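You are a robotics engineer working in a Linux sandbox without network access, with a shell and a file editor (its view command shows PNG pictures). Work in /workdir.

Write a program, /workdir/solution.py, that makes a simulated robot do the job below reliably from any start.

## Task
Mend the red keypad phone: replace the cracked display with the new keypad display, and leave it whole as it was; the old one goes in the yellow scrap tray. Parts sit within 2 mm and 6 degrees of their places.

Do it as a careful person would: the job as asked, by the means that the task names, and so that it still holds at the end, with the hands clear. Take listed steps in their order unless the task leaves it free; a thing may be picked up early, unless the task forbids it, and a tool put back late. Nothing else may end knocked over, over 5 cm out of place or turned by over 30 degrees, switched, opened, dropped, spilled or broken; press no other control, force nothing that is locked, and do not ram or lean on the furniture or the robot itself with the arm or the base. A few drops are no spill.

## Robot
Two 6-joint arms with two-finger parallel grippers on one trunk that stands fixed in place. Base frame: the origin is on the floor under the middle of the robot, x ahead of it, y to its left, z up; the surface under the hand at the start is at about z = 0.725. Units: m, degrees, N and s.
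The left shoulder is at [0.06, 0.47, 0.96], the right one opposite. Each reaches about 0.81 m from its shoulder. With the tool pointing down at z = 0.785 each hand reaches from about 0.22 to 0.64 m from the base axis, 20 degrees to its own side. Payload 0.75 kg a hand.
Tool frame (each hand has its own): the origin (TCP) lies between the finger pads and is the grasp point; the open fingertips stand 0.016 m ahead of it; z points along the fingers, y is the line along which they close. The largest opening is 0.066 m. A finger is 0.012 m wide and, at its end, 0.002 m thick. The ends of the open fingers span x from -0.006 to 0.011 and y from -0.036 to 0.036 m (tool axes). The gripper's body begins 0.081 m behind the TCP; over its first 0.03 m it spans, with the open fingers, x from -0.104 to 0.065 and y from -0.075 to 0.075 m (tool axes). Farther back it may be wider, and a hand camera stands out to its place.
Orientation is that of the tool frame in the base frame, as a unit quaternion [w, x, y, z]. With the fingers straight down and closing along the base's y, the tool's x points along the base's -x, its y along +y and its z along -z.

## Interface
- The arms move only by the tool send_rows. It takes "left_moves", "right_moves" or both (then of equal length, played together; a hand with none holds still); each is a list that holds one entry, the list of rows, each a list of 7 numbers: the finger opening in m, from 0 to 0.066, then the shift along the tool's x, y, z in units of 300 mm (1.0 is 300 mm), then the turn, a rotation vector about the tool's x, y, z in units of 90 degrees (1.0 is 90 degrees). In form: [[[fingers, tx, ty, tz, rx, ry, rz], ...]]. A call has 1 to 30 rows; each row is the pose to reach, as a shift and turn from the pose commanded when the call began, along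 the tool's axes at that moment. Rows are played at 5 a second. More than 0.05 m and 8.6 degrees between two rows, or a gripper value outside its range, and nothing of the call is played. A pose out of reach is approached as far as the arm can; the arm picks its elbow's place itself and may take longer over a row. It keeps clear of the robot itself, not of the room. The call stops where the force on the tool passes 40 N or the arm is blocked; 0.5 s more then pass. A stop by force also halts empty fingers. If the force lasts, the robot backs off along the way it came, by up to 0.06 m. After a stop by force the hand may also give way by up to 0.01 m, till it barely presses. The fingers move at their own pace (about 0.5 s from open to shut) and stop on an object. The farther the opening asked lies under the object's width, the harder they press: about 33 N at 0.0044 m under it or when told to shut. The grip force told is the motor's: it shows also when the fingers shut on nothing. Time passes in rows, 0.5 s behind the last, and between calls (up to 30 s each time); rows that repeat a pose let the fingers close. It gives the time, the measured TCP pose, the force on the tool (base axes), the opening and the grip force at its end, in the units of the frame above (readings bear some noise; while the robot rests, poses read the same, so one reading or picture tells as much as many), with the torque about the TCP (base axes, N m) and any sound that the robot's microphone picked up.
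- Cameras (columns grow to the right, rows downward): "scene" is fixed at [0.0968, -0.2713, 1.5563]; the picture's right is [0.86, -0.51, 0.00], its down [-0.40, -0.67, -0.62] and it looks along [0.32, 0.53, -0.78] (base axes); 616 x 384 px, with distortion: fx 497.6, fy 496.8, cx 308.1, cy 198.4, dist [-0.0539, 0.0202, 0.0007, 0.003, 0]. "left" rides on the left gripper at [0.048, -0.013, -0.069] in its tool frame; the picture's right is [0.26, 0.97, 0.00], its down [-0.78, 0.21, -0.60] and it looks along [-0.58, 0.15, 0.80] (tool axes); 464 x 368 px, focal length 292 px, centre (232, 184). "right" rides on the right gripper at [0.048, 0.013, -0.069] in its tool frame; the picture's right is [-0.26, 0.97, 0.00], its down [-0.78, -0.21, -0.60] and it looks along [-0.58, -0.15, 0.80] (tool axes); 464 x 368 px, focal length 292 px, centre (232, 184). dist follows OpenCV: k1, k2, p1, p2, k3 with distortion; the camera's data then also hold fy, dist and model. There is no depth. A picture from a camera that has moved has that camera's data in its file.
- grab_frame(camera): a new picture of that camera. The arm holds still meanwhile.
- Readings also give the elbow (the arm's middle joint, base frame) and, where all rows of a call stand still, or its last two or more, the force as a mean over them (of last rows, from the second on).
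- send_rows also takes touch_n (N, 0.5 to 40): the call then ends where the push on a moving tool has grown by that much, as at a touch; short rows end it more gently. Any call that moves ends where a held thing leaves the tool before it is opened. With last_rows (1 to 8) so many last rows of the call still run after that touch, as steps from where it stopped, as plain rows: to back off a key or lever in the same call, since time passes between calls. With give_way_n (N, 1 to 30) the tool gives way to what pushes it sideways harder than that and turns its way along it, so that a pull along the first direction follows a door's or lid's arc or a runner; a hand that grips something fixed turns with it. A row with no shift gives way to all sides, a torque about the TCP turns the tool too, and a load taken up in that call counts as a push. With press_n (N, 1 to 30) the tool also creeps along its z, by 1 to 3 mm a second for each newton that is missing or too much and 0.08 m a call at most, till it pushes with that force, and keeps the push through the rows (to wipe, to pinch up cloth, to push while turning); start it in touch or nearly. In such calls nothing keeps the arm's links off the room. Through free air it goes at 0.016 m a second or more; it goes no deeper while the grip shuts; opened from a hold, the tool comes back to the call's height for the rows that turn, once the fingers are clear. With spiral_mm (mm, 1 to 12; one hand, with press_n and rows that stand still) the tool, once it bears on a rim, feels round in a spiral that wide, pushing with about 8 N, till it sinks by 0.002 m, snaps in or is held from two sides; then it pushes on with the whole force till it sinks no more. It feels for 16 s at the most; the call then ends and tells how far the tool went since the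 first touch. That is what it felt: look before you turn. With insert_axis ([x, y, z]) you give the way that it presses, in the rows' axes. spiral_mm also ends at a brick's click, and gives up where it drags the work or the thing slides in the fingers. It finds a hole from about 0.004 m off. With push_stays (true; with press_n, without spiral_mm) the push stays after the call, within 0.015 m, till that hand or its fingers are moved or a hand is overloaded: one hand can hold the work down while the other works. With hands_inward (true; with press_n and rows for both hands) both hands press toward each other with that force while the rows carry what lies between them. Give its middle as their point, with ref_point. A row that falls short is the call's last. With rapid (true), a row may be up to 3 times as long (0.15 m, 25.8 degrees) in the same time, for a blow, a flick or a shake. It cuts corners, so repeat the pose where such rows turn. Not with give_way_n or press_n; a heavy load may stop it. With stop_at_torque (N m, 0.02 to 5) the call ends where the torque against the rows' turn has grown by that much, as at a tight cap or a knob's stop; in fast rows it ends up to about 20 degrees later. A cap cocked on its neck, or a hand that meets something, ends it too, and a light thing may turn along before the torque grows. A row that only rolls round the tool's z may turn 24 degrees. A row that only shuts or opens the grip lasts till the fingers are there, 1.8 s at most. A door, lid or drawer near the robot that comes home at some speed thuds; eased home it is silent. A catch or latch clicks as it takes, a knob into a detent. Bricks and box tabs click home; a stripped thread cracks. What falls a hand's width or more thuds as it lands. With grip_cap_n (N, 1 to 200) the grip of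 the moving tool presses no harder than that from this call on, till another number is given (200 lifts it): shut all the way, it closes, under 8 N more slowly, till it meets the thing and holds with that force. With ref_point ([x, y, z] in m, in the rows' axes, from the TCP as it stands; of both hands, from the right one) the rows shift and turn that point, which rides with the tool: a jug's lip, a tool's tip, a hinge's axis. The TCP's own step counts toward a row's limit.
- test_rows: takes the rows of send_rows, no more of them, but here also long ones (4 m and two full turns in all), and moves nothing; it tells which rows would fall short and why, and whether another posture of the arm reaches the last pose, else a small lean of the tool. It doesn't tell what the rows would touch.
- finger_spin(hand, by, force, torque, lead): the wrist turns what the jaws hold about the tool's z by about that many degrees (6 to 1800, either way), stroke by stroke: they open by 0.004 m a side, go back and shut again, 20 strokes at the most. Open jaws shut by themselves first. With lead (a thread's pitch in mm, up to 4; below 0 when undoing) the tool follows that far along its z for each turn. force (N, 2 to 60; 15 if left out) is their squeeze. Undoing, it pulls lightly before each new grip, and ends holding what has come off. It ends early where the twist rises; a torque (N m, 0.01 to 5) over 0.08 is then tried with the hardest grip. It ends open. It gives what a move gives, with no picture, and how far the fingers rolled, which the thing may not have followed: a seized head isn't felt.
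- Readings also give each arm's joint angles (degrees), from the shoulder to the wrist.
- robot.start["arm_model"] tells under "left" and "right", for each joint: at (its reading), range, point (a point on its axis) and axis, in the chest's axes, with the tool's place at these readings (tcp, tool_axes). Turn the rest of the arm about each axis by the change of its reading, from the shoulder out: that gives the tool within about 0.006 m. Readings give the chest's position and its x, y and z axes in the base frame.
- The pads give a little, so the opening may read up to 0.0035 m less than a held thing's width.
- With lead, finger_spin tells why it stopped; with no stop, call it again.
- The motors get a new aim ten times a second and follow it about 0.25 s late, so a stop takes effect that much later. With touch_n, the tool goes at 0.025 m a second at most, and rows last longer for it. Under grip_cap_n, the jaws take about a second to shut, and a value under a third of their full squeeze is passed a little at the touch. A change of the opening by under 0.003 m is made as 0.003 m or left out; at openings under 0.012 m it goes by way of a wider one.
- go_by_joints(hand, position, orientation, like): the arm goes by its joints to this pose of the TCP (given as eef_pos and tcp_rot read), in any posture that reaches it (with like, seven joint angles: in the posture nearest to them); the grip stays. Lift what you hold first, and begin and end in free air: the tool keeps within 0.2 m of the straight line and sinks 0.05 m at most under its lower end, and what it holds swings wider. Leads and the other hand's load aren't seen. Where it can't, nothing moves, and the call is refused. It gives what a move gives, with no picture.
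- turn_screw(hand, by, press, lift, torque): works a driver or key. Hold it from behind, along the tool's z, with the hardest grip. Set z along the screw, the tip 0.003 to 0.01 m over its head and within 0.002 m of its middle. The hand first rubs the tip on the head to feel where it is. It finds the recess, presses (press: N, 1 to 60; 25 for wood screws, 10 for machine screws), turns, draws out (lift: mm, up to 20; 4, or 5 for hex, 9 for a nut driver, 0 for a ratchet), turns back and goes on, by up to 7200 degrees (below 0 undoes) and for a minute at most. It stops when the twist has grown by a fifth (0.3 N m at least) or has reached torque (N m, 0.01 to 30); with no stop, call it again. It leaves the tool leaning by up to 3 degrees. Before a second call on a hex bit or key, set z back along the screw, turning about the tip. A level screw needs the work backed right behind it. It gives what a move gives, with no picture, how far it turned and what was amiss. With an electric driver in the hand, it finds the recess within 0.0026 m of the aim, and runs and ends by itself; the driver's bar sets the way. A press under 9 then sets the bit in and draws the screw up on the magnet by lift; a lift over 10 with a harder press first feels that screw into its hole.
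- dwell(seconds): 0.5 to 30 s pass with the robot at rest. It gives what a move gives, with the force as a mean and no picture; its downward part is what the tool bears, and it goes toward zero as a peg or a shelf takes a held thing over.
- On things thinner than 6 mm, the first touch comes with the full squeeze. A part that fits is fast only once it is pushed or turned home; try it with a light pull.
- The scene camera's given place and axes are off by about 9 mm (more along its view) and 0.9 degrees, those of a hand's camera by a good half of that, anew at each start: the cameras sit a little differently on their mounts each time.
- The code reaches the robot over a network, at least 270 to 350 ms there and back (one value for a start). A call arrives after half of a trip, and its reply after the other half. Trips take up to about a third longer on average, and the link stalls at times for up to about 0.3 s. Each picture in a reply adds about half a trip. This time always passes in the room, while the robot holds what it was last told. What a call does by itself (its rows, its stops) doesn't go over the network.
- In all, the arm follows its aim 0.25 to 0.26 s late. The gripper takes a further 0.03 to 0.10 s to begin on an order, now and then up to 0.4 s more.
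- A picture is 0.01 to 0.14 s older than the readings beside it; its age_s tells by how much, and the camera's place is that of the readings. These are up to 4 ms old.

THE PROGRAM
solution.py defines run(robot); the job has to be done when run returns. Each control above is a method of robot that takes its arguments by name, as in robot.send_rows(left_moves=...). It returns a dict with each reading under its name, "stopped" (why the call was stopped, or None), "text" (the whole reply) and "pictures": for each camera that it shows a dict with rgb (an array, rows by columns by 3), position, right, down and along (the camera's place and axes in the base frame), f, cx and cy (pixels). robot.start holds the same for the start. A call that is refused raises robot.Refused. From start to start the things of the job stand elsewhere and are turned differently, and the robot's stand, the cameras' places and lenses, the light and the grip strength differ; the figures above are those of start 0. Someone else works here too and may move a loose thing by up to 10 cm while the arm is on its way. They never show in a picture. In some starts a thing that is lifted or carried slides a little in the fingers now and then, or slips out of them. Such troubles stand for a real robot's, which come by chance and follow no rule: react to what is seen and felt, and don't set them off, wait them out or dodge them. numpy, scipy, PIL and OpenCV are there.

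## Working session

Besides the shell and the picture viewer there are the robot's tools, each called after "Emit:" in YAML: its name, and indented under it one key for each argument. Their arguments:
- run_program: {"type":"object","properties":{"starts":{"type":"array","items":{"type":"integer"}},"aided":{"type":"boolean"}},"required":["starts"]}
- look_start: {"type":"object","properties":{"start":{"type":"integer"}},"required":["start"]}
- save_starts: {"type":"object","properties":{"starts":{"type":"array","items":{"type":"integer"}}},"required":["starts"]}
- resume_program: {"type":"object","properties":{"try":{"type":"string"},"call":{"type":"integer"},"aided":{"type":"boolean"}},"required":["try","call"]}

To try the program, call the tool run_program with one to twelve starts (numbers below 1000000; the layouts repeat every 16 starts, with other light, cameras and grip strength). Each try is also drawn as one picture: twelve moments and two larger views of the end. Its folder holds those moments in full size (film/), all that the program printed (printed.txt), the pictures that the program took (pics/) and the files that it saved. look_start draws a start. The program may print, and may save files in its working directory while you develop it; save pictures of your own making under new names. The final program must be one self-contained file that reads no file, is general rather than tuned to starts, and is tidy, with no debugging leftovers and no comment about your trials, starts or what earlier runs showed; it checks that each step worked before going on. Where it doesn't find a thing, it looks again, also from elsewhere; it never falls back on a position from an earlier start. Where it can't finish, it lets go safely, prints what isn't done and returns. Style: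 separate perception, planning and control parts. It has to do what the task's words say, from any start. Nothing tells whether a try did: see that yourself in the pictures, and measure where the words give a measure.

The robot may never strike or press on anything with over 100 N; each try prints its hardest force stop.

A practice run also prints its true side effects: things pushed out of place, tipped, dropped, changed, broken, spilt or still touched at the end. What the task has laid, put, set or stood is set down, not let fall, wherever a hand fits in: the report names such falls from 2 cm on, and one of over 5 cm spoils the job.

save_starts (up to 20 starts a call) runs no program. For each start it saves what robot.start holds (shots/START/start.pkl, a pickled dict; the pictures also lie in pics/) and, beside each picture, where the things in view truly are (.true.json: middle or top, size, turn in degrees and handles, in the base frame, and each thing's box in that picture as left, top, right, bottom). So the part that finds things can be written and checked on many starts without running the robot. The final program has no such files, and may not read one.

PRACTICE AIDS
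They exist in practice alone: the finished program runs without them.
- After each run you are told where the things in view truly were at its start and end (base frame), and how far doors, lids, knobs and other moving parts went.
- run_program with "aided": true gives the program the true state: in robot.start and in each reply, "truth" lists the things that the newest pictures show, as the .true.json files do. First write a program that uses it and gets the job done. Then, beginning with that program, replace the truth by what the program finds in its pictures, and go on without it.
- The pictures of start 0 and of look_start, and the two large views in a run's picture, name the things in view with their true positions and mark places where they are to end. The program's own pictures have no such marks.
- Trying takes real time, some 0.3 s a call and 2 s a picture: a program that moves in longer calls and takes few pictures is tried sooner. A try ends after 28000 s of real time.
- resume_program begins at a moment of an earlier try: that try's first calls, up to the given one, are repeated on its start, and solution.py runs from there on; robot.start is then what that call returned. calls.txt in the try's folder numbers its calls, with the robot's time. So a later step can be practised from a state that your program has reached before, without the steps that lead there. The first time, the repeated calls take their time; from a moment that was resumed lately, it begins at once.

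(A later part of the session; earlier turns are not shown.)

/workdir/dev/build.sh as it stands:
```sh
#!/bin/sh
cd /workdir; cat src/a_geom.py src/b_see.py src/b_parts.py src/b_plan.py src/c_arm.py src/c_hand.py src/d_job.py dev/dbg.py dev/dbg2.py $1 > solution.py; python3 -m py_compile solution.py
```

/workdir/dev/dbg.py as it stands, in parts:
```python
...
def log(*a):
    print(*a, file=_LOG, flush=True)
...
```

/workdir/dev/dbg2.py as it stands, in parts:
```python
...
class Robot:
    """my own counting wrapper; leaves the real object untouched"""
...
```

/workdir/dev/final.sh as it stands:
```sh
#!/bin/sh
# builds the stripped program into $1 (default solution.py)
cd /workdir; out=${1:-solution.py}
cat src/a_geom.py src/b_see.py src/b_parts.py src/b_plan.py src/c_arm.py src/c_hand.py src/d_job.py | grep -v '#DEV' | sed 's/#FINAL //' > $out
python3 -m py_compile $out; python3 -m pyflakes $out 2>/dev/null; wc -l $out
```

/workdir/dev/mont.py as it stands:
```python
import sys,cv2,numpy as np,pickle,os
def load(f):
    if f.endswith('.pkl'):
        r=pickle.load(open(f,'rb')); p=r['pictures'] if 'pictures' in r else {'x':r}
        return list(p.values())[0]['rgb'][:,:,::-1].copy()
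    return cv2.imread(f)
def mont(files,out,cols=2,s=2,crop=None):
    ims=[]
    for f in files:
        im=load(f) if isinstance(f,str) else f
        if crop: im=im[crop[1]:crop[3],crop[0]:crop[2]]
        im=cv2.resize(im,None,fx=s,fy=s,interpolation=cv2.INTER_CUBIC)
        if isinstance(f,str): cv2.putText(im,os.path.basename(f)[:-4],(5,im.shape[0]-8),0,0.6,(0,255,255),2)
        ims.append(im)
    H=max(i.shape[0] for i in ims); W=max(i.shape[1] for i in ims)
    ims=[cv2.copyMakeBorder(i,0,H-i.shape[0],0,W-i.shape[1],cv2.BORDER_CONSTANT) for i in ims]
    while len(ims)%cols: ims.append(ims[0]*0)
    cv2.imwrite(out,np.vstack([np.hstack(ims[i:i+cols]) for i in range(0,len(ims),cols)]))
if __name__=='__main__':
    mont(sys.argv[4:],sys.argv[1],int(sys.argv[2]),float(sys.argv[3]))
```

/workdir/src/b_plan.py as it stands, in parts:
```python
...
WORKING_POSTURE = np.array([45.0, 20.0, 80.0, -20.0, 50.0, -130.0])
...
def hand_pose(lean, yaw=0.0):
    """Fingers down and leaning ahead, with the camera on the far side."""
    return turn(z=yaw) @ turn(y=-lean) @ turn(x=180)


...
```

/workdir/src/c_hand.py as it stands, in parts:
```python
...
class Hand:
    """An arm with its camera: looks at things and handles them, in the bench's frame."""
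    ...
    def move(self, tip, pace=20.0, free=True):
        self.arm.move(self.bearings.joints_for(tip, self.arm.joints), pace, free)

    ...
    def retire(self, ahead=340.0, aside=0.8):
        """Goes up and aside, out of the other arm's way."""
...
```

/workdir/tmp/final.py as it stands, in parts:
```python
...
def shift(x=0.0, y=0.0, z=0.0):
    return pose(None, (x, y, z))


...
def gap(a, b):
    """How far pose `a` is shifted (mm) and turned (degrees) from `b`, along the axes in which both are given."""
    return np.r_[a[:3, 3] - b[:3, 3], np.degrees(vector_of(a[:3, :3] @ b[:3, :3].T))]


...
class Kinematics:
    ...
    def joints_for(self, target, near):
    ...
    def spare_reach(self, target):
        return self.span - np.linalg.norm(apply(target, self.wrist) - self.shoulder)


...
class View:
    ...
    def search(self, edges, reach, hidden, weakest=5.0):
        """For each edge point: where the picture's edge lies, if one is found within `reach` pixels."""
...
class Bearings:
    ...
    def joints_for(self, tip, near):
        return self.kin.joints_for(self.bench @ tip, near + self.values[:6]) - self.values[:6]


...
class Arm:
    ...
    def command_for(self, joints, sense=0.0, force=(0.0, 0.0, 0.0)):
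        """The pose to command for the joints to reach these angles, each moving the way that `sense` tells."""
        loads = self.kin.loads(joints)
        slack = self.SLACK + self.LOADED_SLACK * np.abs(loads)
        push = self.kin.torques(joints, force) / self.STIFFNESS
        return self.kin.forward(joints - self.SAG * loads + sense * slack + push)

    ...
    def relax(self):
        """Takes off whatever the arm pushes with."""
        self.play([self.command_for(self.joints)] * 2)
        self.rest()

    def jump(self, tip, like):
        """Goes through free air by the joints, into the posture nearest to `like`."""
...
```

Emit:
run_program:
  starts: [9,13,2,0]
  aided: true

```text
start 9: the program ran to its end; ended at 359 s after 249 calls; force stops 0; side effects: kp bezel is still touched; picture: runs/034_start9/film.png
truly, at the start (base frame, m): new keypad display middle [0.467, -0.125, 0.738], turned -90.0 degrees; grey keypad middle [0.442, -0.03, 0.763], turned -90.0 degrees; keypad phone body middle [0.47, -0.03, 0.753], turned -90.0 degrees; steel display bezel middle [0.491, -0.03, 0.76], turned -90.0 degrees; red front cover middle [0.47, -0.03, 0.76], turned -90.0 degrees; cracked display middle [0.491, -0.03, 0.758], turned -90.0 degrees; scrap top [0.47, -0.21, 0.733], turned -90.0 degrees; yellow scrap tray middle [0.47, -0.21, 0.74], turned -90.0 degrees; phone vice middle [0.47, -0.03, 0.742], turned -90.0 degrees; green repair mat middle [0.47, -0.03, 0.73], turned -90.0 degrees; charger switch middle [0.625, -0.35, 0.747], turned to -12.0 degrees (shut -12.0, open 12.0); red screwdriver middle [0.67, -0.187, 0.732], turned -86.0 degrees; battery charger middle [0.67, -0.32, 0.737], turned -90.0 degrees; spare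 battery middle [0.674, -0.105, 0.727], turned -88.0 degrees; spare battery middle [0.662, -0.02, 0.727], turned -93.0 degrees; spare battery middle [0.65, 0.065, 0.727], turned -84.0 degrees
truly, at the end (base frame, m): new keypad display middle [0.49, -0.029, 0.758], turned -90.0 degrees; white key board middle [0.42, -0.106, 0.732], turned -92.0 degrees; grey keypad middle [0.419, -0.106, 0.736], turned -92.0 degrees; keypad phone body middle [0.469, -0.029, 0.753], turned -90.0 degrees; steel display bezel middle [0.491, -0.029, 0.76], turned -90.0 degrees; red front cover middle [0.472, 0.113, 0.733], turned -90.0 degrees; phone vice middle [0.469, -0.029, 0.742], turned -90.0 degrees; green repair mat middle [0.47, -0.03, 0.73], turned -90.0 degrees; spare battery middle [0.662, -0.02, 0.727], turned -93.0 degrees; yellow scrap tray middle [0.47, -0.21, 0.74], turned -90.0 degrees; spare battery middle [0.65, 0.065, 0.727], turned -84.0 degrees; spare battery middle [0.674, -0.105, 0.727], turned -88.0 degrees; red screwdriver middle [0.67, -0.187, 0.732], turned -86.0 degrees; yellow cleaning sponge middle [0.765, 0.015, 0.733]; battery charger middle [0.67, -0.32, 0.737], turned -90.0 degrees; charger switch middle [0.625, -0.35, 0.747], turned to -12.0 degrees (shut -12.0, open 12.0)
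truly, parts that move: charger switch turns from -12 (shut) to 12 (open) degrees: -12 at the start, -12 to -12 on the way, -12 at the end
trouble: a move ended early (stopped in row 4 (right hand): the held thing left the tool; the commanded pose is now the measured one)
trouble: a move ended early (stopped in row 7 (right hand): the held thing left the tool; the commanded pose is now the measured one)
trouble: a move was refused (row 1 steps farther than a row can; nothing moved)
trouble: a move was refused (row 1 steps farther than a row can; nothing moved)
trouble: a move was refused (row 1 steps farther than a row can; nothing moved)
trouble: a move was refused (row 1 steps farther than a row can; nothing moved)
trouble: a move was refused (row 1 steps farther than a row can; nothing moved)
trouble: a move was refused (row 1 steps farther than a row can; nothing moved)
not done: fit the bezel
not done: fit the keypad with the key board
not done: fit the cover

start 13: the program ran to its end; ended at 517 s after 336 calls; force stops 0; side effects: none; picture: runs/034_start13/film.png
truly, at the start (base frame, m): new keypad display middle [0.417, -0.125, 0.738], turned -90.0 degrees; grey keypad middle [0.392, -0.03, 0.763], turned -90.0 degrees; keypad phone body middle [0.42, -0.03, 0.753], turned -90.0 degrees; red front cover middle [0.42, -0.03, 0.76], turned -90.0 degrees; cracked display middle [0.441, -0.03, 0.758], turned -90.0 degrees; scrap top [0.331, -0.156, 0.733], turned -179.0 degrees; phone vice middle [0.42, -0.03, 0.742], turned -90.0 degrees; green repair mat middle [0.42, -0.03, 0.73], turned -90.0 degrees; charger switch middle [0.575, -0.35, 0.747], turned to -12.0 degrees (shut -12.0, open 12.0); battery charger middle [0.62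, -0.32, 0.737], turned -90.0 degrees; yellow scrap tray middle [0.331, -0.156, 0.74], turned -179.0 degrees; red screwdriver middle [0.62, -0.187, 0.732], turned -86.0 degrees; spare battery middle [0.6, 0.065, 0.727], turned -84.0 degrees; spare battery middle [0.612, -0.02, 0.727], turned -93.0 degrees; spare battery middle [0.624, -0.105, 0.727], turned -88.0 degrees; battery charger cord middle [0.779, -0.312, 0.734]
truly, at the end (base frame, m): new keypad display middle [0.442, -0.03, 0.758], turned -90.0 degrees; white key board middle [0.482, -0.105, 0.732], turned -90.0 degrees; grey keypad middle [0.482, -0.105, 0.736], turned -90.0 degrees; keypad phone body middle [0.42, -0.03, 0.753], turned -90.0 degrees; steel display bezel middle [0.421, 0.045, 0.731], turned -90.0 degrees; red front cover middle [0.452, -0.185, 0.733], turned -90.0 degrees; cracked display middle [0.331, -0.153, 0.735], turned -179.0 degrees; scrap top [0.331, -0.156, 0.733], turned -179.0 degrees; charger switch middle [0.575, -0.35, 0.747], turned to -12.0 degrees (shut -12.0, open 12.0); yellow scrap tray middle [0.331, -0.156, 0.74], turned -179.0 degrees; battery charger middle [0.62, -0.32, 0.737], turned -90.0 degrees; stand rest middle [0.703, 0.392, 0.764], turned to 0.0 degrees (shut -15.0, open 30.0); cleaning brush middle [0.68, 0.475, 0.735], turned -136.0 degrees; phone vice middle [0.42, -0.03, 0.742], turned -90.0 degrees; green repair mat middle [0.42, -0.03, 0.73], turned -90.0 degrees
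truly, parts that move: charger switch turns from -12 (shut) to 12 (open) degrees: -12 at the start, -12 to -12 on the way, -12 at the end; stand rest turns from -15 (shut) to 30 (open) degrees: 0 at the start, 0 to 0 on the way, 0 at the end
trouble: the fingers do not get round the bezel
trouble: the bezel is not seen in the fingers
trouble: the bezel is not seen in the fingers
trouble: the bezel is not seen in the fingers
trouble: the bezel is not seen in the fingers
not done: fit the bezel
not done: fit the keypad with the key board
not done: fit the cover

start 2: the program ran to its end; ended at 318 s after 217 calls; force stops 0; side effects: kp bezel is still touched; picture: runs/034_start2/film.png
truly, at the start (base frame, m): new keypad display middle [0.367, -0.075, 0.738], turned -90.0 degrees; grey keypad middle [0.343, 0.02, 0.763], turned -90.0 degrees; keypad phone body middle [0.37, 0.02, 0.753], turned -90.0 degrees; steel display bezel middle [0.392, 0.02, 0.76], turned -90.0 degrees; red front cover middle [0.37, 0.02, 0.76], turned -90.0 degrees; cracked display middle [0.392, 0.02, 0.758], turned -90.0 degrees; scrap top [0.37, -0.16, 0.733], turned -90.0 degrees; yellow scrap tray middle [0.37, -0.16, 0.74], turned -90.0 degrees; phone vice middle [0.37, 0.02, 0.742], turned -90.0 degrees; green repair mat middle [0.37, 0.02, 0.73], turned -90.0 degrees; red screwdriver middle [0.57, -0.137, 0.732], turned -86.0 degrees; charger switch middle [0.525, -0.3, 0.747], turned to -12.0 degrees (shut -12.0, open 12.0); spare battery middle [0.574, -0.055, 0.727], turned -88.0 degrees; battery charger middle [0.57, -0.27, 0.737], turned -90.0 degrees; spare battery middle [0.562, 0.03, 0.727], turned -93.0 degrees; spare battery middle [0.55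, 0.115, 0.727], turned -84.0 degrees
truly, at the end (base frame, m): new keypad display middle [0.391, 0.02, 0.758], turned -90.0 degrees; white key board middle [0.374, 0.092, 0.732], turned -90.0 degrees; grey keypad middle [0.374, 0.092, 0.736], turned -90.0 degrees; keypad phone body middle [0.37, 0.02, 0.753], turned -90.0 degrees; steel display bezel middle [0.391, 0.02, 0.76], turned -90.0 degrees; red front cover middle [0.372, 0.161, 0.733], turned -90.0 degrees; cracked display middle [0.37, -0.157, 0.735], turned -174.0 degrees; phone vice middle [0.37, 0.02, 0.742], turned -90.0 degrees; green repair mat middle [0.37, 0.02, 0.73], turned -90.0 degrees; spare battery middle [0.562, 0.03, 0.727], turned -93.0 degrees; yellow scrap tray middle [0.37, -0.16, 0.74], turned -90.0 degrees; spare battery middle [0.55, 0.115, 0.727], turned -84.0 degrees; spare battery middle [0.574, -0.055, 0.727], turned -88.0 degrees; red screwdriver middle [0.57, -0.137, 0.732], turned -86.0 degrees; yellow cleaning sponge middle [0.665, 0.065, 0.733]; charger switch middle [0.525, -0.3, 0.747], turned to -12.0 degrees (shut -12.0, open 12.0)
truly, parts that move: charger switch turns from -12 (shut) to 12 (open) degrees: -12 at the start, -12 to -12 on the way, -12 at the end; heat knob turns from 0 (shut) to 120 (open) degrees: 0 at the start, 0 to 0 on the way, 0 at the end
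trouble: a move ended early (stopped in row 4 (left hand): the held thing left the tool; the commanded pose is now the measured one)
trouble: a move was refused (row 1 steps farther than a row can; nothing moved)
trouble: a move was refused (row 1 steps farther than a row can; nothing moved)
trouble: a move was refused (row 1 steps farther than a row can; nothing moved)
trouble: a move was refused (row 1 steps farther than a row can; nothing moved)
trouble: a move was refused (row 1 steps farther than a row can; nothing moved)
trouble: a move was refused (row 1 steps farther than a row can; nothing moved)
trouble: a move was refused (row 1 steps farther than a row can; nothing moved)
not done: fit the bezel
not done: fit the keypad with the key board
not done: fit the cover

start 0: the program ran to its end; ended at 382 s after 251 calls; force stops 0; side effects: none; picture: runs/034_start0/film.png
truly, at the start (base frame, m): new keypad display middle [0.367, 0.075, 0.738], turned -90.0 degrees; grey keypad middle [0.342, 0.17, 0.763], turned -90.0 degrees; keypad phone body middle [0.37, 0.17, 0.753], turned -90.0 degrees; steel display bezel middle [0.391, 0.17, 0.76], turned -90.0 degrees; red front cover middle [0.37, 0.17, 0.76], turned -90.0 degrees; cracked display middle [0.391, 0.17, 0.758], turned -90.0 degrees; scrap top [0.37, -0.01, 0.733], turned -90.0 degrees; yellow scrap tray middle [0.37, -0.01, 0.74], turned -90.0 degrees; phone vice middle [0.37, 0.17, 0.742], turned -90.0 degrees; green repair mat middle [0.37, 0.17, 0.73], turned -90.0 degrees; spare battery middle [0.55, 0.265, 0.727], turned -84.0 degrees; red screwdriver middle [0.57, 0.013, 0.732], turned -86.0 degrees; charger switch middle [0.525, -0.15, 0.747], turned to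 -12.0 degrees (shut -12.0, open 12.0); battery charger middle [0.57, -0.12, 0.737], turned -90.0 degrees; spare battery middle [0.574, 0.095, 0.727], turned -88.0 degrees; spare battery middle [0.562, 0.18, 0.727], turned -93.0 degrees
truly, at the end (base frame, m): new keypad display middle [0.392, 0.17, 0.758], turned -90.0 degrees; grey keypad middle [0.342, 0.17, 0.763], turned -90.0 degrees; keypad phone body middle [0.37, 0.17, 0.753], turned -90.0 degrees; steel display bezel middle [0.391, 0.17, 0.76], turned -91.0 degrees; red front cover middle [0.37, 0.17, 0.76], turned -90.0 degrees; cracked display middle [0.37, -0.011, 0.735], turned -138.0 degrees; scrap top [0.37, -0.01, 0.733], turned -90.0 degrees; phone vice middle [0.37, 0.17, 0.742], turned -90.0 degrees; green repair mat middle [0.37, 0.17, 0.73], turned -90.0 degrees; heat knob middle [0.563, -0.457, 0.761], turned to 0.0 degrees (shut 0.0, open 120.0); spare battery middle [0.55, 0.265, 0.727], turned -84.0 degrees; charger switch middle [0.525, -0.15, 0.747], turned to -12.0 degrees (shut -12.0, open 12.0); spare battery middle [0.562, 0.18, 0.727], turned -93.0 degrees; battery charger middle [0.57, -0.12, 0.737], turned -90.0 degrees; stand rest middle [0.653, 0.592, 0.764], turned to 0.0 degrees (shut -15.0, open 30.0); yellow cleaning sponge middle [0.665, 0.215, 0.733]
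truly, parts that move: charger switch turns from -12 (shut) to 12 (open) degrees: -12 at the start, -12 to -12 on the way, -12 at the end; stand rest turns from -15 (shut) to 30 (open) degrees: 0 at the start, 0 to 0 on the way, 0 at the end; heat knob turns from 0 (shut) to 120 (open) degrees: 0 at the start, 0 to 0 on the way, 0 at the end
trouble: a move ended early (stopped in row 13 (left hand): the held thing left the tool; the commanded pose is now the measured one)
```

```bash
cd /workdir; for s in 9 2; do echo == $s; grep -n -B14 -A3 "left the tool" runs/034_start$s/log.txt | grep -v -E "settle|truth" | cut -c1-140; done; echo == 0;  grep -n -B6 -A4 "left the tool" runs/034_start0/log.txt | grep -v settle| cut -c1-140
```

```text
== 9
74-        down [ 0.55  0.36  1.34  0.03 -0.17 -0.07] [-0.8  0.2  0.4]
75-        rise [ 0.82  1.61  0.25  0.4  -0.06  0.1 ]
76-    v020 keypad  at [-51.26 -76.67   2.76  -0.07  -5.7   -0.31] 0.95 173
77-STEP 4 take_off bezel call 75 t 111.5
78-        rise [-0.28 -0.2  -0.65  0.15 -0.07  0.17]
79-PARK bezel right 21 [ 60. -77.] cost 17.5 right spare [38, 69, 38, 32] clear [158, 193, 158, 161]
80-        travel [-1.38 -0.14  1.42 -0.1   0.14 -0.14]
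81-    v021 bezel off [ 0.06 -0.04  0.58  0.25 -0.04 -0.04] 0.91 223 / 0.99 258 dpred [-0.3  -0.57  0.15]
83-    v022 bezel off [ 0.06  0.    0.39 -0.05 -0.18 -0.02] 0.86 212 / 1.00 224 dpred [-0.16 -0.12  0.02]
86-    v023 bezel off [ 0.06  0.03  0.36 -0.16 -0.21  0.04] 0.87 213 / 1.00 211 dpred [0.09 0.32 0.03]
87-        before [ -0.26   1.06   2.72   0.14 -21.09  -0.16]
88:      TEXT ['stopped in row 4 (right hand): the held thing left the tool; the commanded pose is now the measured one']
89:TROUBLE a move ended early (stopped in row 4 (right hand): the held thing left the tool; the commanded pose is now the measured one)
--
198-    v053 bezel at [ 59.25 -77.76   1.38  -0.17  -0.54  -0.01] 0.99 243
206-    v054 bezel at [ 59.46 -77.56   1.48  -0.35  -0.66  -0.01] 0.99 244
207-        before [ -1.01  -0.79   2.46   0.35 -20.14  -0.08]
208-        rise [-1.08 -0.53 -3.36 -0.26  0.33  0.03]
209-        rise [ 0.15  0.03 -2.4  -0.16  0.1   0.05]
210-    v055 bezel at [ 60.17 -78.42  12.63  -1.88  -0.74   0.09] 1.00 218
211-        grasp [ -0.72   0.02   2.36   1.45 -20.09  -0.15] op 40.9 F [ 2.2  1.6 -1.5]
212:      TEXT ['stopped in row 7 (right hand): the held thing left the tool; the commanded pose is now the measured one']
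213:TROUBLE a move ended early (stopped in row 7 (right hand): the held thing left the tool; the commanded pose is now the measured one)
== 2
76-    v019 bezel off [ 0.6   0.03  0.51  0.15 -0.07 -0.03] 0.97 239 / 0.98 207 dpred [0.01 0.11 0.42]
81-    v020 bezel off [ 0.58  0.04  0.56  0.17 -0.09 -0.02] 0.98 240 / 0.98 207 dpred [-0.   -0.07 -0.24]
82-        before [ 0.18  0.36  1.69  0.02 -8.87 -0.03]
83-      TEXT ['heard: pop']
84-        rise [ 0.33 -0.31  0.55 -0.08 -0.13 -0.21]
85-    v021 bezel off [ 1.04 -0.24 13.94  0.29  0.03 -0.45] 0.91 196 / 0.99 157 dpred [0.06 0.03 0.04]
86-        grasp [ 0.43  0.08  1.45 -0.29 -9.17  0.1 ] op 40.8 F [ 0.7 -0.3 -1.9]
87-        travel [-0.05  0.48 -0.83  0.12  0.15  0.07]
88-    v022 bezel at [  0.02 203.52  44.61  -0.58  -0.74   0.17] 0.75 161
89-        grasp [ 0.38  0.03  1.01  0.41 -8.28 -0.05] op 40.8 F [ 1.  0. -1.]
90:      TEXT ['stopped in row 4 (left hand): the held thing left the tool; the commanded pose is now the measured one']
91:TROUBLE a move ended early (stopped in row 4 (left hand): the held thing left the tool; the commanded pose is now the measured one)
== 0
168-    v046 bezel at [  0.28 203.33  -0.06  -0.34  -0.69   0.24] 0.96 237
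169-        before [-0.59 -0.47  1.55  0.3  -8.23 -0.  ]
170-        rise [-0.63  0.1  -1.2  -0.01  0.23  0.11]
171-    v047 bezel at [ -0.45 203.08  11.79  -0.91  -0.04   0.5 ] 1.00 212
172-        grasp [-0.5   0.07  1.59  0.84 -8.66 -0.19] op 41.0 F [ 1.4 -0.6 -1.8]
173-        rise [-1.16  0.12  0.33 -0.01  0.12 -0.14]
174:      TEXT ['stopped in row 13 (left hand): the held thing left the tool; the commanded pose is now the measured one']
175:TROUBLE a move ended early (stopped in row 13 (left hand): the held thing left the tool; the commanded pose is now the measured one)
176-      truth new keypad display [0.392, 0.17, 0.758] -90.0 0
177-      truth white key board [0.371, 0.243, 0.732] -90.0 0
178-      truth grey keypad [0.371, 0.243, 0.736] -90.0 0
179-      truth keypad phone body [0.37, 0.17, 0.753] -90.0 0
```

```bash
cd /workdir; sed -n '/^STEP 7/,$p' runs/034_start13/log.txt | grep -v -E "truth" | cut -c1-130 | head -60
```

```text
STEP 7 fit bezel call 154 t 236.2
PICK bezel right 24 cost 15.6 right spare [23, 78, 72] clear [80, 103, 106]
        travel [-1.58  0.54  1.74 -0.08  0.03  0.23]
    v046 bezel at [-0.09 79.64  0.46  0.47 -0.32  0.11] 0.81 200
    v047 bezel at [ 0.12 79.63 -0.03  0.3  -1.08  0.08] 0.90 221
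        settle [ 0.28  0.22  0.48  0.05 -0.25 -0.08]
    v048 bezel at [ 0.22 79.65  0.12 -0.1  -1.16  0.11] 0.92 226
        settle [-0.37  1.03  2.14  0.28 -0.01 -0.06]
        settle [-0.21 -0.46  2.6  -0.19 -0.13 -0.05]
        settle [ 0.47  0.47  2.9   0.05 -0.13 -0.12]
    v049 bezel at [ 0.11 79.38 -0.1  -0.24 -1.21  0.21] 0.91 223
TROUBLE the fingers do not get round the bezel
STEP 8 fit bezel call 164 t 248.3
        rise [-0.59  1.29 -0.57  0.06  0.05  0.43]
        travel [ 1.23 -0.07 -0.5   0.11 -0.07 -0.14]
   spot v050 bezel [(array([ 0., 80.,  3.,  0.,  0.,  0.]), '0.79 0.79'), (array([   0.,   80.,    3.,    0.,    0., -180.]), '0.6
USE left
        travel [-1.1   0.34 -2.07  0.27  0.23 -0.07]
   mount [ 6.9  -2.92 -4.26 -0.25  0.32  0.63] 0.97 106 [0.13 0.08 0.22 0.26 0.28 0.16]
   bench [-1.04  1.8   5.42  1.42 -3.83 -1.39] 0.99 329 [138, 138, 327, 327, 327]
PICK bezel left 27 cost 20.7 left spare [106, 26, 21] clear [57, 84, 86]
        travel [ 2.21 -1.13  1.33 -0.11 -0.25  0.02]
    v053 bezel at [ 4.4  77.22  2.5  -0.4  -0.1  -0.45] 0.78 192
    v054 bezel at [ 3.74 76.96  1.35 -0.42 -0.75 -0.3 ] 0.81 199
        settle [ 1.5   0.44 -0.79 -0.12 -0.25 -0.09]
    v055 bezel at [ 3.09 76.68  1.38  0.03 -1.46 -0.47] 0.90 222
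        settle [ 0.93  0.8   0.42 -0.41 -0.11  0.39]
        settle [ 0.89  1.19  0.4  -0.11 -0.01  0.1 ]
    v056 bezel at [ 2.93 76.84  1.31  0.27 -1.65 -0.39] 0.95 233
        before [  1.15   1.06   3.64  -0.37 -25.36   0.11]
        rise [-0.48  1.43 -0.59  0.35  0.14 -0.08]
    v057 bezel at [ 2.5  79.63 14.06  1.07 -1.44 -0.33] 0.97 212
        grasp [  0.2    0.22   3.31  -0.61 -25.21   0.18] op 40.8 F [-0.1  0.5 -1. ]
        rise [ 0.68 -0.01 -1.4   0.06 -0.02 -0.09]
        travel [-0.11 -0.85 -0.24 -0.06  0.03 -0.19]
    v058 bezel off [ 2.3   0.58 16.46 -1.12  4.11 -0.29] 0.63 137 / 0.98 191 dpred [ 0.82  1.33 -0.47]
        grasp [  0.12   0.05   3.49   0.57 -25.92   0.1 ] op 40.8 F [ 0.5 -1.8 -0.5]
    v059 bezel off [ 3.52  0.49 15.9   0.05  2.84  0.09] 0.65 142 / 1.00 206 dpred [-0.08  0.06 -0.12]
        grasp [  0.19  -0.01   3.4    0.66 -25.78   0.06] op 40.8 F [-3.9  6.4  1.1]
        settle [-1.14  0.05 -2.71  0.18  0.2   0.17]
        settle [-0.82 -0.73 -2.65 -0.19 -0.06 -0.33]
        settle [-1.88  1.28 -2.89  0.35  0.3  -0.13]
        settle [-0.44  0.47 -0.71  0.2  -0.05  0.06]
    v060 bezel off [1.29 0.49 6.86 0.64 2.79 0.13] 0.48 104
TROUBLE the bezel is not seen in the fingers
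STEP 9 fit bezel call 195 t 293.9
        rise [-1.39  3.48 -4.75  0.22  0.13  0.06]
        rise [-0.63  1.52  0.42  0.06  0.15  0.2 ]
        travel [ 0.72 -3.45  1.43 -0.16 -0.18 -0.01]
        settle [-2.72  0.2  -0.27  0.18  0.18  0.01]
        settle [-0.9  -0.08  0.8   0.06  0.19 -0.03]
        down [-1.39  0.52 -0.53  0.03  0.27  0.25] [-0.6  0.7  0.4]
        down [-0.78 -1.03 -0.6  -0.12  0.01 -0.13] [ 0.2 -0.4  1.7]
        rise [ 0.94 -0.22 -0.89 -0.03 -0.18 -0.07]
        rise [ 0.54 -1.09 -0.16 -0.26  0.08  0.28]
        travel [-0.96 -1.03 -2.2  -0.06 -0.03 -0.18]
   spot v061 bezel [(array([ 5., 79.,  5., -0.,  0.,  0.]), '0.66 0.66')]
        travel [-0.3   0.07  2.1   0.08 -0.02 -0.12]
   spot v062 bezel []
        travel [ 0.08  0.08  0.84 -0.01 -0.1   0.06]
```

```bash
cd /workdir; sed -n '88,112p;212,275p' runs/034_start9/log.txt | grep -v -E "truth (key|red|phone|yel|cra|grey|white|new)" | cut -c1-135
```

```text
      TEXT ['stopped in row 4 (right hand): the held thing left the tool; the commanded pose is now the measured one']
TROUBLE a move ended early (stopped in row 4 (right hand): the held thing left the tool; the commanded pose is now the measured one)
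      truth steel display bezel [0.491, -0.029, 0.76] -90.0 0
STEP 5 take_off bezel call 86 t 128.5
        rise [ 4.53  5.45 15.24  1.28 -1.15  0.14]
        travel [ 0.76  0.61  0.64  0.26 -0.52 -0.03]
   spot v024 bezel [(array([ 33., 144.,  -1.,  -1.,  -2., -90.]), '0.64 0.38'), (array([ 33., 150.,  -4.,  -4.,   3.,  90.]), '0.62 0.3
PARK bezel right 21 [ 60. -77.] cost 17.9 right spare [38, 68, 38, 31] clear [159, 194, 159, 162]
        travel [-0.55  0.4   2.77  0.07 -0.1  -0.09]
    v025 bezel off [ 0.01 -0.06  0.69  0.32 -0.36 -0.08] 0.92 227 / 1.00 265 dpred [-0.03 -0.4   0.15]
        settle [-0.38 -1.09  2.54 -0.2   0.09 -0.2 ]
        settle [ 0.52  0.96  2.21  0.22 -0.17 -0.01]
        settle [-2.33 -2.89 -1.88 -0.55  0.44 -0.14]
        settle [-0.2  -0.49  0.16 -0.03 -0.03  0.08]
    v026 bezel off [ 0.03 -0.04  0.47 -0.   -0.27  0.04] 0.87 215 / 1.00 231 dpred [ 0.04  0.08 -0.4 ]
        settle [ 0.32  0.66  5.02  0.34 -0.22 -0.03]
        settle [-0.29 -0.39  0.03 -0.29  0.04  0.2 ]
    v027 bezel off [ 0.1  -0.01  0.37 -0.16 -0.33  0.  ] 0.88 216 / 1.00 219 dpred [ 0.01 -0.03  0.15]
      TEXT ['stopped in row 7 (right hand): the held thing left the tool; the commanded pose is now the measured one']
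TROUBLE a move ended early (stopped in row 7 (right hand): the held thing left the tool; the commanded pose is now the measured one)
      truth steel display bezel [0.527, -0.107, 0.731] -90.0 0
STEP 9 fit bezel call 197 t 290.4
        rise [ 4.54  4.26 15.26  1.42 -1.61 -0.03]
        travel [-0.11 -1.77 -0.44 -0.22  0.12  0.02]
   spot v056 bezel [(array([ 60., -78.,   4.,   0.,  -0.,  -0.]), '0.82 0.82'), (array([ 61., -78.,   5.,   1.,   0., 180.]), '0.60 0.6
PICK bezel right 21 cost 8.0 right spare [69, 38, 31] clear [195, 160, 163]
        travel [ 1.2   1.25  2.1   0.04 -0.05  0.11]
    v057 bezel at [ 60.34 -78.74   1.89   0.39  -0.19  -0.31] 0.89 220
    v058 bezel at [ 60.17 -79.35   1.4    0.44  -0.5   -0.51] 0.99 244
        settle [-0.57 -0.49  0.35 -0.14  0.07 -0.03]
    v059 bezel at [ 60.02 -79.71   1.28  -0.35  -0.68  -0.55] 0.98 241
        settle [ 0.55  1.01 -0.38  0.2  -0.15  0.09]
    v060 bezel at [ 60.16 -79.28   1.53  -0.45  -0.66  -0.39] 0.98 242
        settle [-0.71 -0.12 -0.73 -0.25  0.2   0.42]
        settle [ 0.    0.77 -0.26  0.15 -0.05  0.15]
    v061 bezel at [ 60.11 -79.22   1.56  -0.47  -0.7   -0.41] 0.98 242
        before [  0.08   0.7    2.46   0.65 -20.34   0.06]
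        rise [-0.36  0.   -1.82 -0.13  0.2  -0.07]
    v062 bezel at [ 59.09 -79.12  13.22  -1.67  -0.23  -0.68] 1.00 216
        grasp [ -0.21   0.02   1.95   1.63 -20.15  -0.06] op 40.9 F [ 2.   1.2 -1.3]
        rise [-0.57  0.46  1.83  0.34 -0.09  0.2 ]
        travel [ 0.17  2.79  3.12  0.26 -0.1  -0.08]
    v063 bezel off [ 1.48  2.71 20.47  0.62  2.19  0.08] 0.85 183 / 1.00 168 dpred [-0.38 -0.1  -0.16]
        grasp [ -0.26   0.02   1.8    1.34 -19.46  -0.08] op 40.9 F [ 1.3  1.7 -0.4]
    v064 bezel off [ 1.91  0.8  14.15 -0.22  3.99 -0.27] 0.79 170 / 1.00 197 dpred [ 0.15 -0.01 -0.19]
        grasp [ -0.31   0.02   2.08   1.74 -20.4   -0.12] op 40.9 F [-0.4 -0.7  0.4]
        settle [ 1.65 -1.15 -1.39 -0.33 -0.11 -0.32]
        settle [ 0.58 -0.23 -2.04 -0.08  0.1   0.3 ]
        settle [ 1.51  0.   -1.57  0.06 -0.13  0.09]
        settle [-1.47 -1.75 -2.55 -0.22  0.47 -0.18]
        settle [-0.63  0.05  0.22 -0.02  0.21 -0.05]
    v065 bezel off [ 0.92  0.18  7.51  0.59  2.99 -0.06] 0.74 160 / 0.99 188 dpred [-0.08  0.09  0.24]
        grasp [ -0.34  -0.     2.18   1.21 -20.23  -0.05] op 40.9 F [ 2.2  1.  -1.2]
    v066 bezel off [-0.54  0.08  1.76  0.01 -0.13 -0.32] 0.77 167 / 0.99 156 dpred [0.1  0.07 0.01]
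        grasp [ -0.14   0.01   1.76   1.24 -17.3   -0.09] op 40.9 F [ 4.9  4.6 -0.4]
      tilted [1.23 1.06 1.31 1.14]
    v067 bezel off [-0.45 -0.37  2.12 -0.27 -1.78 -0.59] 0.71 153 / 0.99 157 dpred [ 0.22 -0.08 -0.17]
        grasp [ -0.17   0.02   1.28   1.66 -15.8   -0.12] op 40.9 F [ 1.  -3.   4.1]
      flat [0.94 0.57 2.51 2.14]
        rise [ 0.67  0.88  2.28  0.31 -0.16 -0.01]
    v068 bezel off [ 0.25  0.14  2.03  0.04 -1.12 -0.41] 0.77 190 / 1.00 234 dpred [-0.05 -0.09 -0.2 ]
      released [1.05 0.89 2.01 1.86] flush [0.47 0.65 0.51 0.69]
        settle [-0.37 -1.62  1.07 -0.31 -0.08 -0.37]
        settle [-0.5  -1.76 -0.09 -0.31  0.16 -0.37]
        settle [ 0.52  0.18  0.99 -0.05 -0.1   0.02]
      press 8 [-1.6 -3.1 12.7] [-0.83 -0.62 -1.04  0.03 -0.08 -0.28]
      TEXT ['heard: snap']
      press 14 [-1.8 -2.6 18.9] [-0.74 -0.62 -2.24  0.03 -0.07 -0.28]
TROUBLE a move was refused (row 1 steps farther than a row can; nothing moved)
      truth steel display bezel [0.491, -0.029, 0.76] -90.0 0
```

```bash
cd /workdir; sed -n '90,108p' runs/034_start2/log.txt | grep -v -E "truth (key|red|phone|yel|cra|grey|white|new)" | cut -c1-135; tail -12 runs/034_start2/calls.txt | cut -c1-200; grep -n -B12 "row 1 steps" runs/034_start2/log.txt | head -14 | cut -c1-135
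```

```text
      TEXT ['stopped in row 4 (left hand): the held thing left the tool; the commanded pose is now the measured one']
TROUBLE a move ended early (stopped in row 4 (left hand): the held thing left the tool; the commanded pose is now the measured one)
      truth steel display bezel [0.367, 0.224, 0.731] -90.0 0
STEP 5 take_off bezel call 83 t 120.4
        rise [ 4.62 -4.04  6.94 -0.87 -1.07 -0.15]
        travel [-0.82  0.83 -0.45  0.29  0.19  0.04]
   spot v023 bezel [(array([ -1., 204.,   3.,  -0.,   0.,  -0.]), '0.79 0.79'), (array([ -0., 204.,   4.,   1.,   0., 180.]), '0.63 0.6
PARK bezel left 9 [  0. 203.] cost 8.2 left spare [232, 232] clear [47, 47]
        travel [-0.23 -0.73  1.29 -0.3  -0.12  0.23]
    v024 bezel at [  0.06 203.66   0.61   0.18  -0.37   0.14] 1.00 245
    v025 bezel at [  0.23 203.73   0.64   0.46  -0.65   0.18] 1.00 246
199 298.7 s grab_frame
200 303.1 s send_rows
201 303.4 s grab_frame
202 304.9 s send_rows
203 306.5 s send_rows
204 308.5 s send_rows
205 308.8 s grab_frame
206 310.4 s send_rows
207 311.8 s send_rows
208 313.2 s send_rows
209 314.6 s send_rows
210 316.1 s send_rows
218-        grasp [ 1.07  0.04  1.33 -0.26 -7.56  0.09] op 40.8 F [ 4.1 -3.   1.7]
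219-      tilted [ 3.39  2.43  0.78 -0.18]
220-    v062 bezel off [-0.62 -0.19  1.65  0.2  -0.04 -0.3 ] 0.92 199 / 1.00 173 dpred [ 0.02 -0.08 -0.01]
221-        grasp [ 1.07  0.04  1.25 -0.43 -7.51 -0.01] op 40.8 F [ 4.1 -1.9  2.9]
222-      flat [1.   1.02 0.86 0.88]
223-        rise [ 0.69 -1.6   1.88 -0.33 -0.13  0.03]
224-    v063 bezel off [-0.02  0.38  1.77  0.29 -0.19 -0.38] 0.98 240 / 0.99 196 dpred [0.03 0.22 0.01]
225-      released [1.02 1.1  1.01 1.09] flush [0.56 0.69 0.73 0.87]
226-        settle [ 0.44  0.49 -0.12  0.   -0.22 -0.06]
227-      press 8 [ 1.2 -1.7 14.2] [ 0.09 -0.45 -0.63 -0.26 -0.1   0.26]
228-      TEXT ['heard: snap']
229-      press 14 [-0.6 -0.3 16.5] [ 0.28 -0.68 -1.72 -0.37 -0.09  0.24]
230:TROUBLE a move was refused (row 1 steps farther than a row can; nothing moved)
231-      truth new keypad display [0.391, 0.02, 0.758] -90.0 0
```

```bash
cd /workdir; cat > dev/grasps.py <<'EOF'
import sys,re,numpy as np
# per grip: the sequence of grasp z / pitch / x in free air, and drops
for d in sys.argv[1:]:
    print('==',d); cur=None
    for l in open(d+'/log.txt'):
        if l.startswith(('PARK','PICK')): name=l.split()[1]; hand=re.search('(left|right) (-?\d+)',l).group(0)
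        m=re.search(r'(before|grasp) \[(.*?)\]',l)
        if m:
            v=np.array(m.group(2).split(),float)
            if m.group(1)=='before':
                if cur: print(cur)
                cur='%-7s %-8s z %.1f:'%(name,hand,v[2]); v0=v; on=True
            elif on:
                dv=v-v0; cur+=' (%.1f %.1f %.0f %.0f)'%(dv[0],dv[2],dv[3],dv[4])
        if 'tilted' in l and cur and on: on=False; cur+='T'
        if 'left the tool' in l and 'TEXT' in l and cur: cur+=' DROP'
    print(cur)
EOF
python3 dev/grasps.py runs/034_start{0,2,9,13}
```

```text
== runs/034_start0
cover   left 9   z 3.0: (0.1 0.1 -0 -0) (0.1 0.4 0 -0)
keypad  left 3   z 2.3: (-0.6 -0.1 -0 -0) (-0.5 0.2 0 0)
bezel   left 9   z 1.6: (0.3 0.3 -0 -1) (0.3 0.4 0 -1)
cracked left 9   z 2.9: (1.1 -0.1 0 0) (1.3 0.5 0 -1)
new     left 9   z 2.9: (0.1 0.1 -0 -0) (0.1 -0.1 -0 0) (0.0 -0.3 -0 0) (0.0 -0.3 -1 0) (0.1 -0.2 -0 1)T
bezel   left 9   z 1.6: (0.1 0.0 1 -0) DROP
keypad  left 6   z 2.4: (-0.4 -0.4 -0 -0) (-0.5 -0.5 0 0) (-0.3 -0.5 -0 -1) (-0.5 -0.7 -0 -0) (-0.5 -0.6 0 0)T
cover   left 9   z 3.0: (-0.1 -0.1 -0 -0) (-0.1 -0.2 -0 0) (-0.1 -0.2 -0 -0) (-0.1 -0.2 -0 -0) (-0.1 -0.3 -1 1)T
== runs/034_start2
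cover   left 9   z 3.1: (-0.0 0.4 0 0) (-0.1 4.6 -1 -1)
keypad  left 9   z 3.2: (0.4 0.0 -0 -0) (0.4 0.2 0 0)
bezel   left 9   z 1.7: (0.2 -0.2 -0 -0) (0.2 -0.7 0 1) DROP
bezel   left 9   z 1.9: (-0.5 -0.4 1 -0) (-0.5 -0.5 1 -0)
cracked right 12 z 3.4: (0.3 -0.2 -0 0) (0.6 0.4 -1 -1)
new     right 15 z 3.8: (0.1 0.1 0 0) (0.1 -0.0 0 0) (0.1 -0.1 0 0) (0.1 -0.0 0 0) (0.2 -0.0 0 1)T
bezel   left 9   z 1.9: (0.0 -0.4 1 -1) (0.0 -0.3 -0 -1) (-0.0 -0.6 -0 -0) (-0.0 -1.1 -1 0) (0.0 -0.6 -0 0)T
== runs/034_start9
cover   left 30  z 5.0: (-0.6 1.1 0 1) (-0.7 1.3 0 0)
keypad  right 12 z 3.4: (-1.0 -0.3 0 0) (-1.1 -0.2 -0 1)
bezel   right 21 z 2.7: DROP
bezel   right 21 z 3.0: (-0.1 0.0 1 -0) (0.1 -0.1 1 1)
cracked right 21 z 3.5: (0.5 0.5 0 -1) (0.6 0.5 -0 0)
new     right 21 z 4.0: (-0.4 -0.1 0 0) (-0.5 -0.3 1 1) (-0.4 -0.2 0 0) (-0.4 -0.1 0 0) (-0.4 -0.3 0 1)T
bezel   right 21 z 2.5: (0.3 -0.1 1 0) DROP
bezel   right 21 z 2.5: (-0.3 -0.5 1 0) (-0.3 -0.7 1 1) (-0.4 -0.4 1 -0) (-0.4 -0.3 1 0) (-0.2 -0.7 1 3)T
== runs/034_start13
cover   right 9  z 3.6: (0.4 0.4 -0 -0) (0.4 0.5 -0 -0)
keypad  right 9  z 3.0: (-0.7 -0.3 0 -0) (-0.7 -0.1 -1 0)
bezel   right 27 z 3.0: (0.1 0.4 0 0) (0.2 0.3 1 1)
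cracked right 9  z 3.4: (1.1 0.1 0 -0) (1.3 0.4 0 -0)
new     right 12 z 3.0: (0.5 -0.2 0 -0) (0.4 -0.3 -0 -0) (0.4 -0.3 -0 -0) (0.4 -0.4 0 0) (0.4 -0.2 -0 -0)T
bezel   left 27  z 3.6: (-0.9 -0.3 -0 0) (-1.0 -0.1 1 -1) (-1.0 -0.2 1 -0)
bezel   left 27  z 3.2: (0.0 0.0 -1 0) (0.1 0.1 -0 -0) (-0.0 0.1 -0 -1)
bezel   left 27  z 3.5: (-0.0 -0.2 -1 -0) (-0.0 0.0 1 -1)
bezel   left 27  z 3.5: (-0.4 0.1 -0 -0) (-0.4 0.3 1 -0) (-0.5 0.3 0 -1)/workdir/dev/grasps.py:6: SyntaxWarning: invalid escape sequence '\d'
  if l.startswith(('PARK','PICK')): name=l.split()[1]; hand=re.search('(left|right) (-?\d+)',l).group(0)
```

```bash
cd /workdir; python3 dev/mont.py tmp/m.png 2 0.8 runs/034_start13/v049.jpg runs/034_start13/v056.jpg runs/034_start13/v058.jpg runs/034_start13/v060.jpg
```

```text
(no output)
```

View /workdir/tmp/m.png

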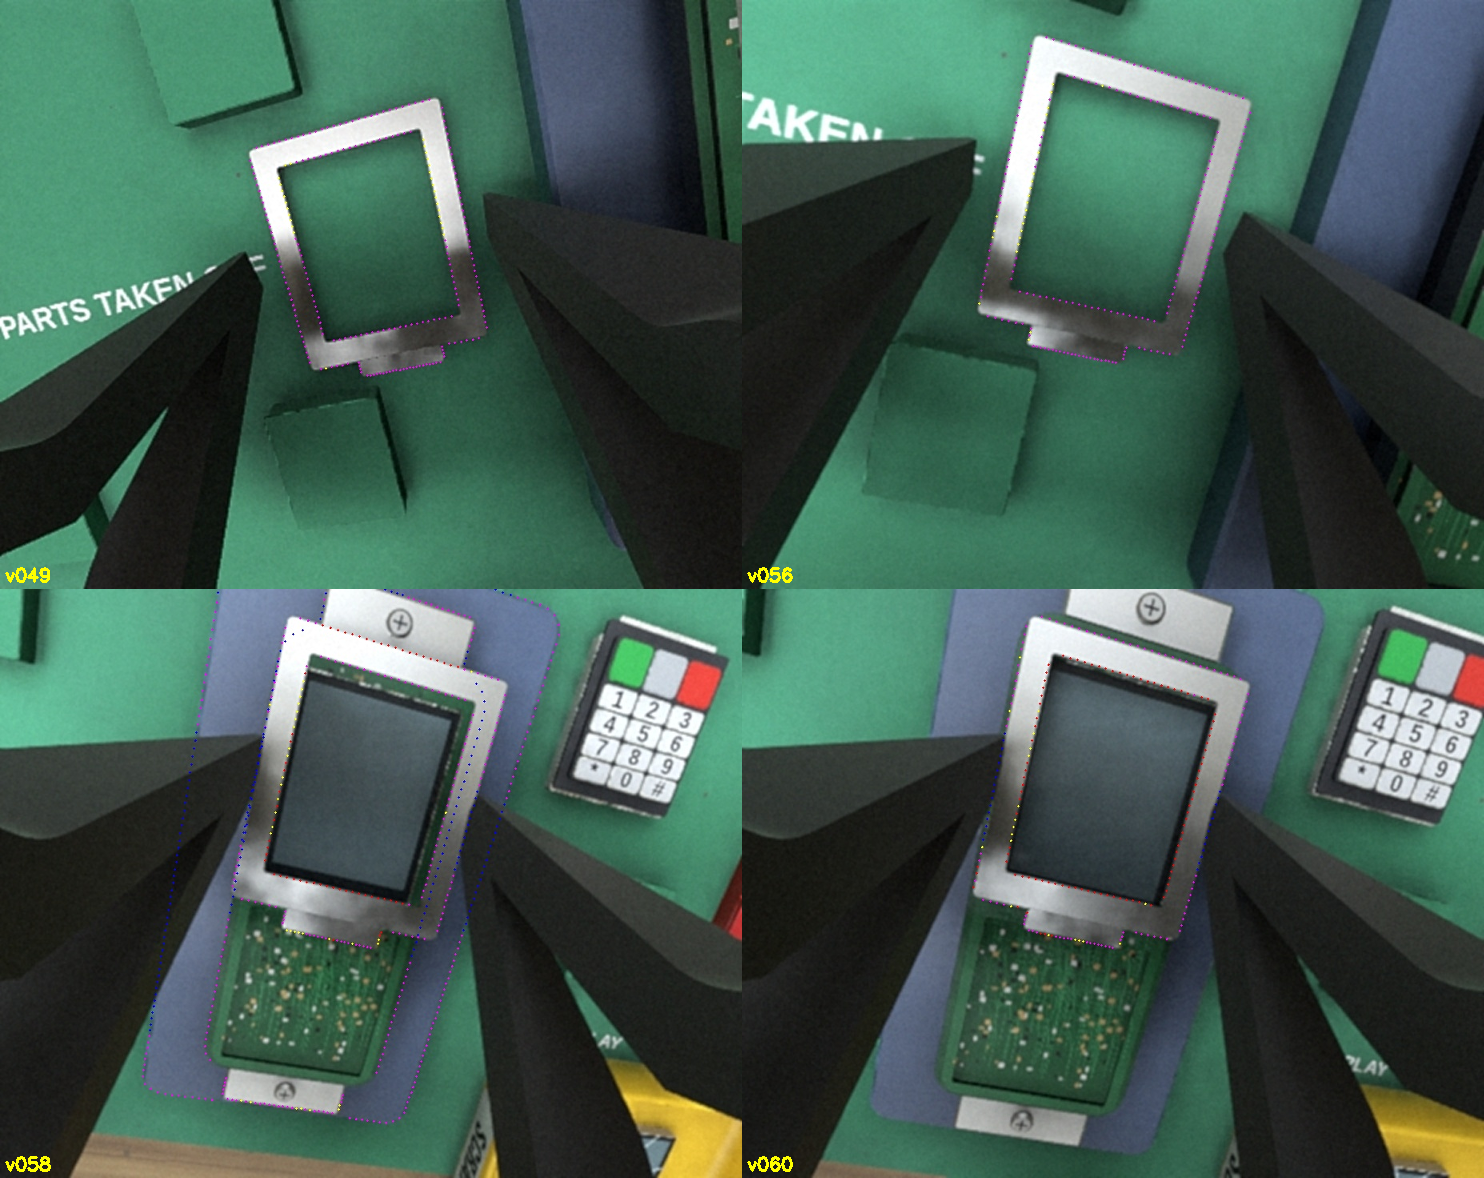

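```bash
cd /workdir
cat > dev/e31.py <<'EOF'
def run(robot):
    robot=Robot(robot)
    rng=np.random.default_rng(1)
    h,o=Hand(robot,'left'),Hand(robot,'right'); a=h.arm; o.retire(); first=True
    for p,lean in (((480,-30,800),33),((430,-30,800),30),((380,170,800),9)):
        base=shift(*p)@hand_pose(lean); q=a.kin.joints_for(base,WORKING_POSTURE)
        log('POSE',p,'spare',a.kin.spare_reach(base))
        if first: a.jump(shift(z=30)@base,q); first=False
        a.move(q,20,True)
        for mode in ('rows','joints'):
            for n in range(5):
                tip=shift(*rng.uniform(-2,2,3))@base
                a.move(a.kin.joints_for(shift(z=7)@tip,a.joints),8,True)
                out=[]
                for k in range(3):
                    goal=a.kin.joints_for(tip,a.joints)
                    if mode=='rows': a.move(goal,8,True)
                    else:
                        sense=np.sign(goal-a.joints)*(np.abs(goal-a.joints)>0.03)
                        c=a.command_for(goal,sense); t0=a.reply['time_s']
                        a.jump(c,goal)
                    out.append(gap(a.tip,tip)[:3])
                if mode=='joints': a.relax(); out.append(gap(a.tip,tip)[:3])
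                log(mode,*[x.round(1) for x in out],gap(a.tip,tip)[3:].round(1))
EOF
dev/build.sh dev/e31.py
```

```text
(no output)
```

Emit:
run_program:
  starts: [9]
  aided: true

```text
start 9: the program ran to its end; ended at 184 s after 140 calls; force stops 0; side effects: none; picture: runs/035_start9/film.png
truly, at the start (base frame, m): new keypad display middle [0.467, -0.125, 0.738], turned -90.0 degrees; grey keypad middle [0.442, -0.03, 0.763], turned -90.0 degrees; keypad phone body middle [0.47, -0.03, 0.753], turned -90.0 degrees; steel display bezel middle [0.491, -0.03, 0.76], turned -90.0 degrees; red front cover middle [0.47, -0.03, 0.76], turned -90.0 degrees; cracked display middle [0.491, -0.03, 0.758], turned -90.0 degrees; scrap top [0.47, -0.21, 0.733], turned -90.0 degrees; yellow scrap tray middle [0.47, -0.21, 0.74], turned -90.0 degrees; phone vice middle [0.47, -0.03, 0.742], turned -90.0 degrees; green repair mat middle [0.47, -0.03, 0.73], turned -90.0 degrees; charger switch middle [0.625, -0.35, 0.747], turned to -12.0 degrees (shut -12.0, open 12.0); red screwdriver middle [0.67, -0.187, 0.732], turned -86.0 degrees; battery charger middle [0.67, -0.32, 0.737], turned -90.0 degrees; spare battery middle [0.674, -0.105, 0.727], turned -88.0 degrees; spare battery middle [0.662, -0.02, 0.727], turned -93.0 degrees; spare battery middle [0.65, 0.065, 0.727], turned -84.0 degrees
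truly, at the end (base frame, m): new keypad display middle [0.467, -0.125, 0.738], turned -90.0 degrees; grey keypad middle [0.442, -0.03, 0.763], turned -90.0 degrees; keypad phone body middle [0.47, -0.03, 0.753], turned -90.0 degrees; red front cover middle [0.47, -0.03, 0.76], turned -90.0 degrees; cracked display middle [0.491, -0.03, 0.758], turned -90.0 degrees; scrap top [0.47, -0.21, 0.733], turned -90.0 degrees; green repair mat middle [0.47, -0.03, 0.73], turned -90.0 degrees; phone vice middle [0.47, -0.03, 0.742], turned -90.0 degrees; spare battery middle [0.65, 0.065, 0.727], turned -84.0 degrees; yellow scrap tray middle [0.47, -0.21, 0.74], turned -90.0 degrees; spare battery middle [0.662, -0.02, 0.727], turned -93.0 degrees; charger switch middle [0.625, -0.35, 0.747], turned to -12.0 degrees (shut -12.0, open 12.0); spare battery middle [0.674, -0.105, 0.727], turned -88.0 degrees; battery charger middle [0.67, -0.32, 0.737], turned -90.0 degrees; yellow cleaning sponge middle [0.765, 0.015, 0.733]; stand rest middle [0.753, 0.392, 0.764], turned to 0.0 degrees (shut -15.0, open 30.0)
truly, parts that move: charger switch turns from -12 (shut) to 12 (open) degrees: -12 at the start, -12 to -12 on the way, -12 at the end; stand rest turns from -15 (shut) to 30 (open) degrees: 0 at the start, 0 to 0 on the way, 0 at the end
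```

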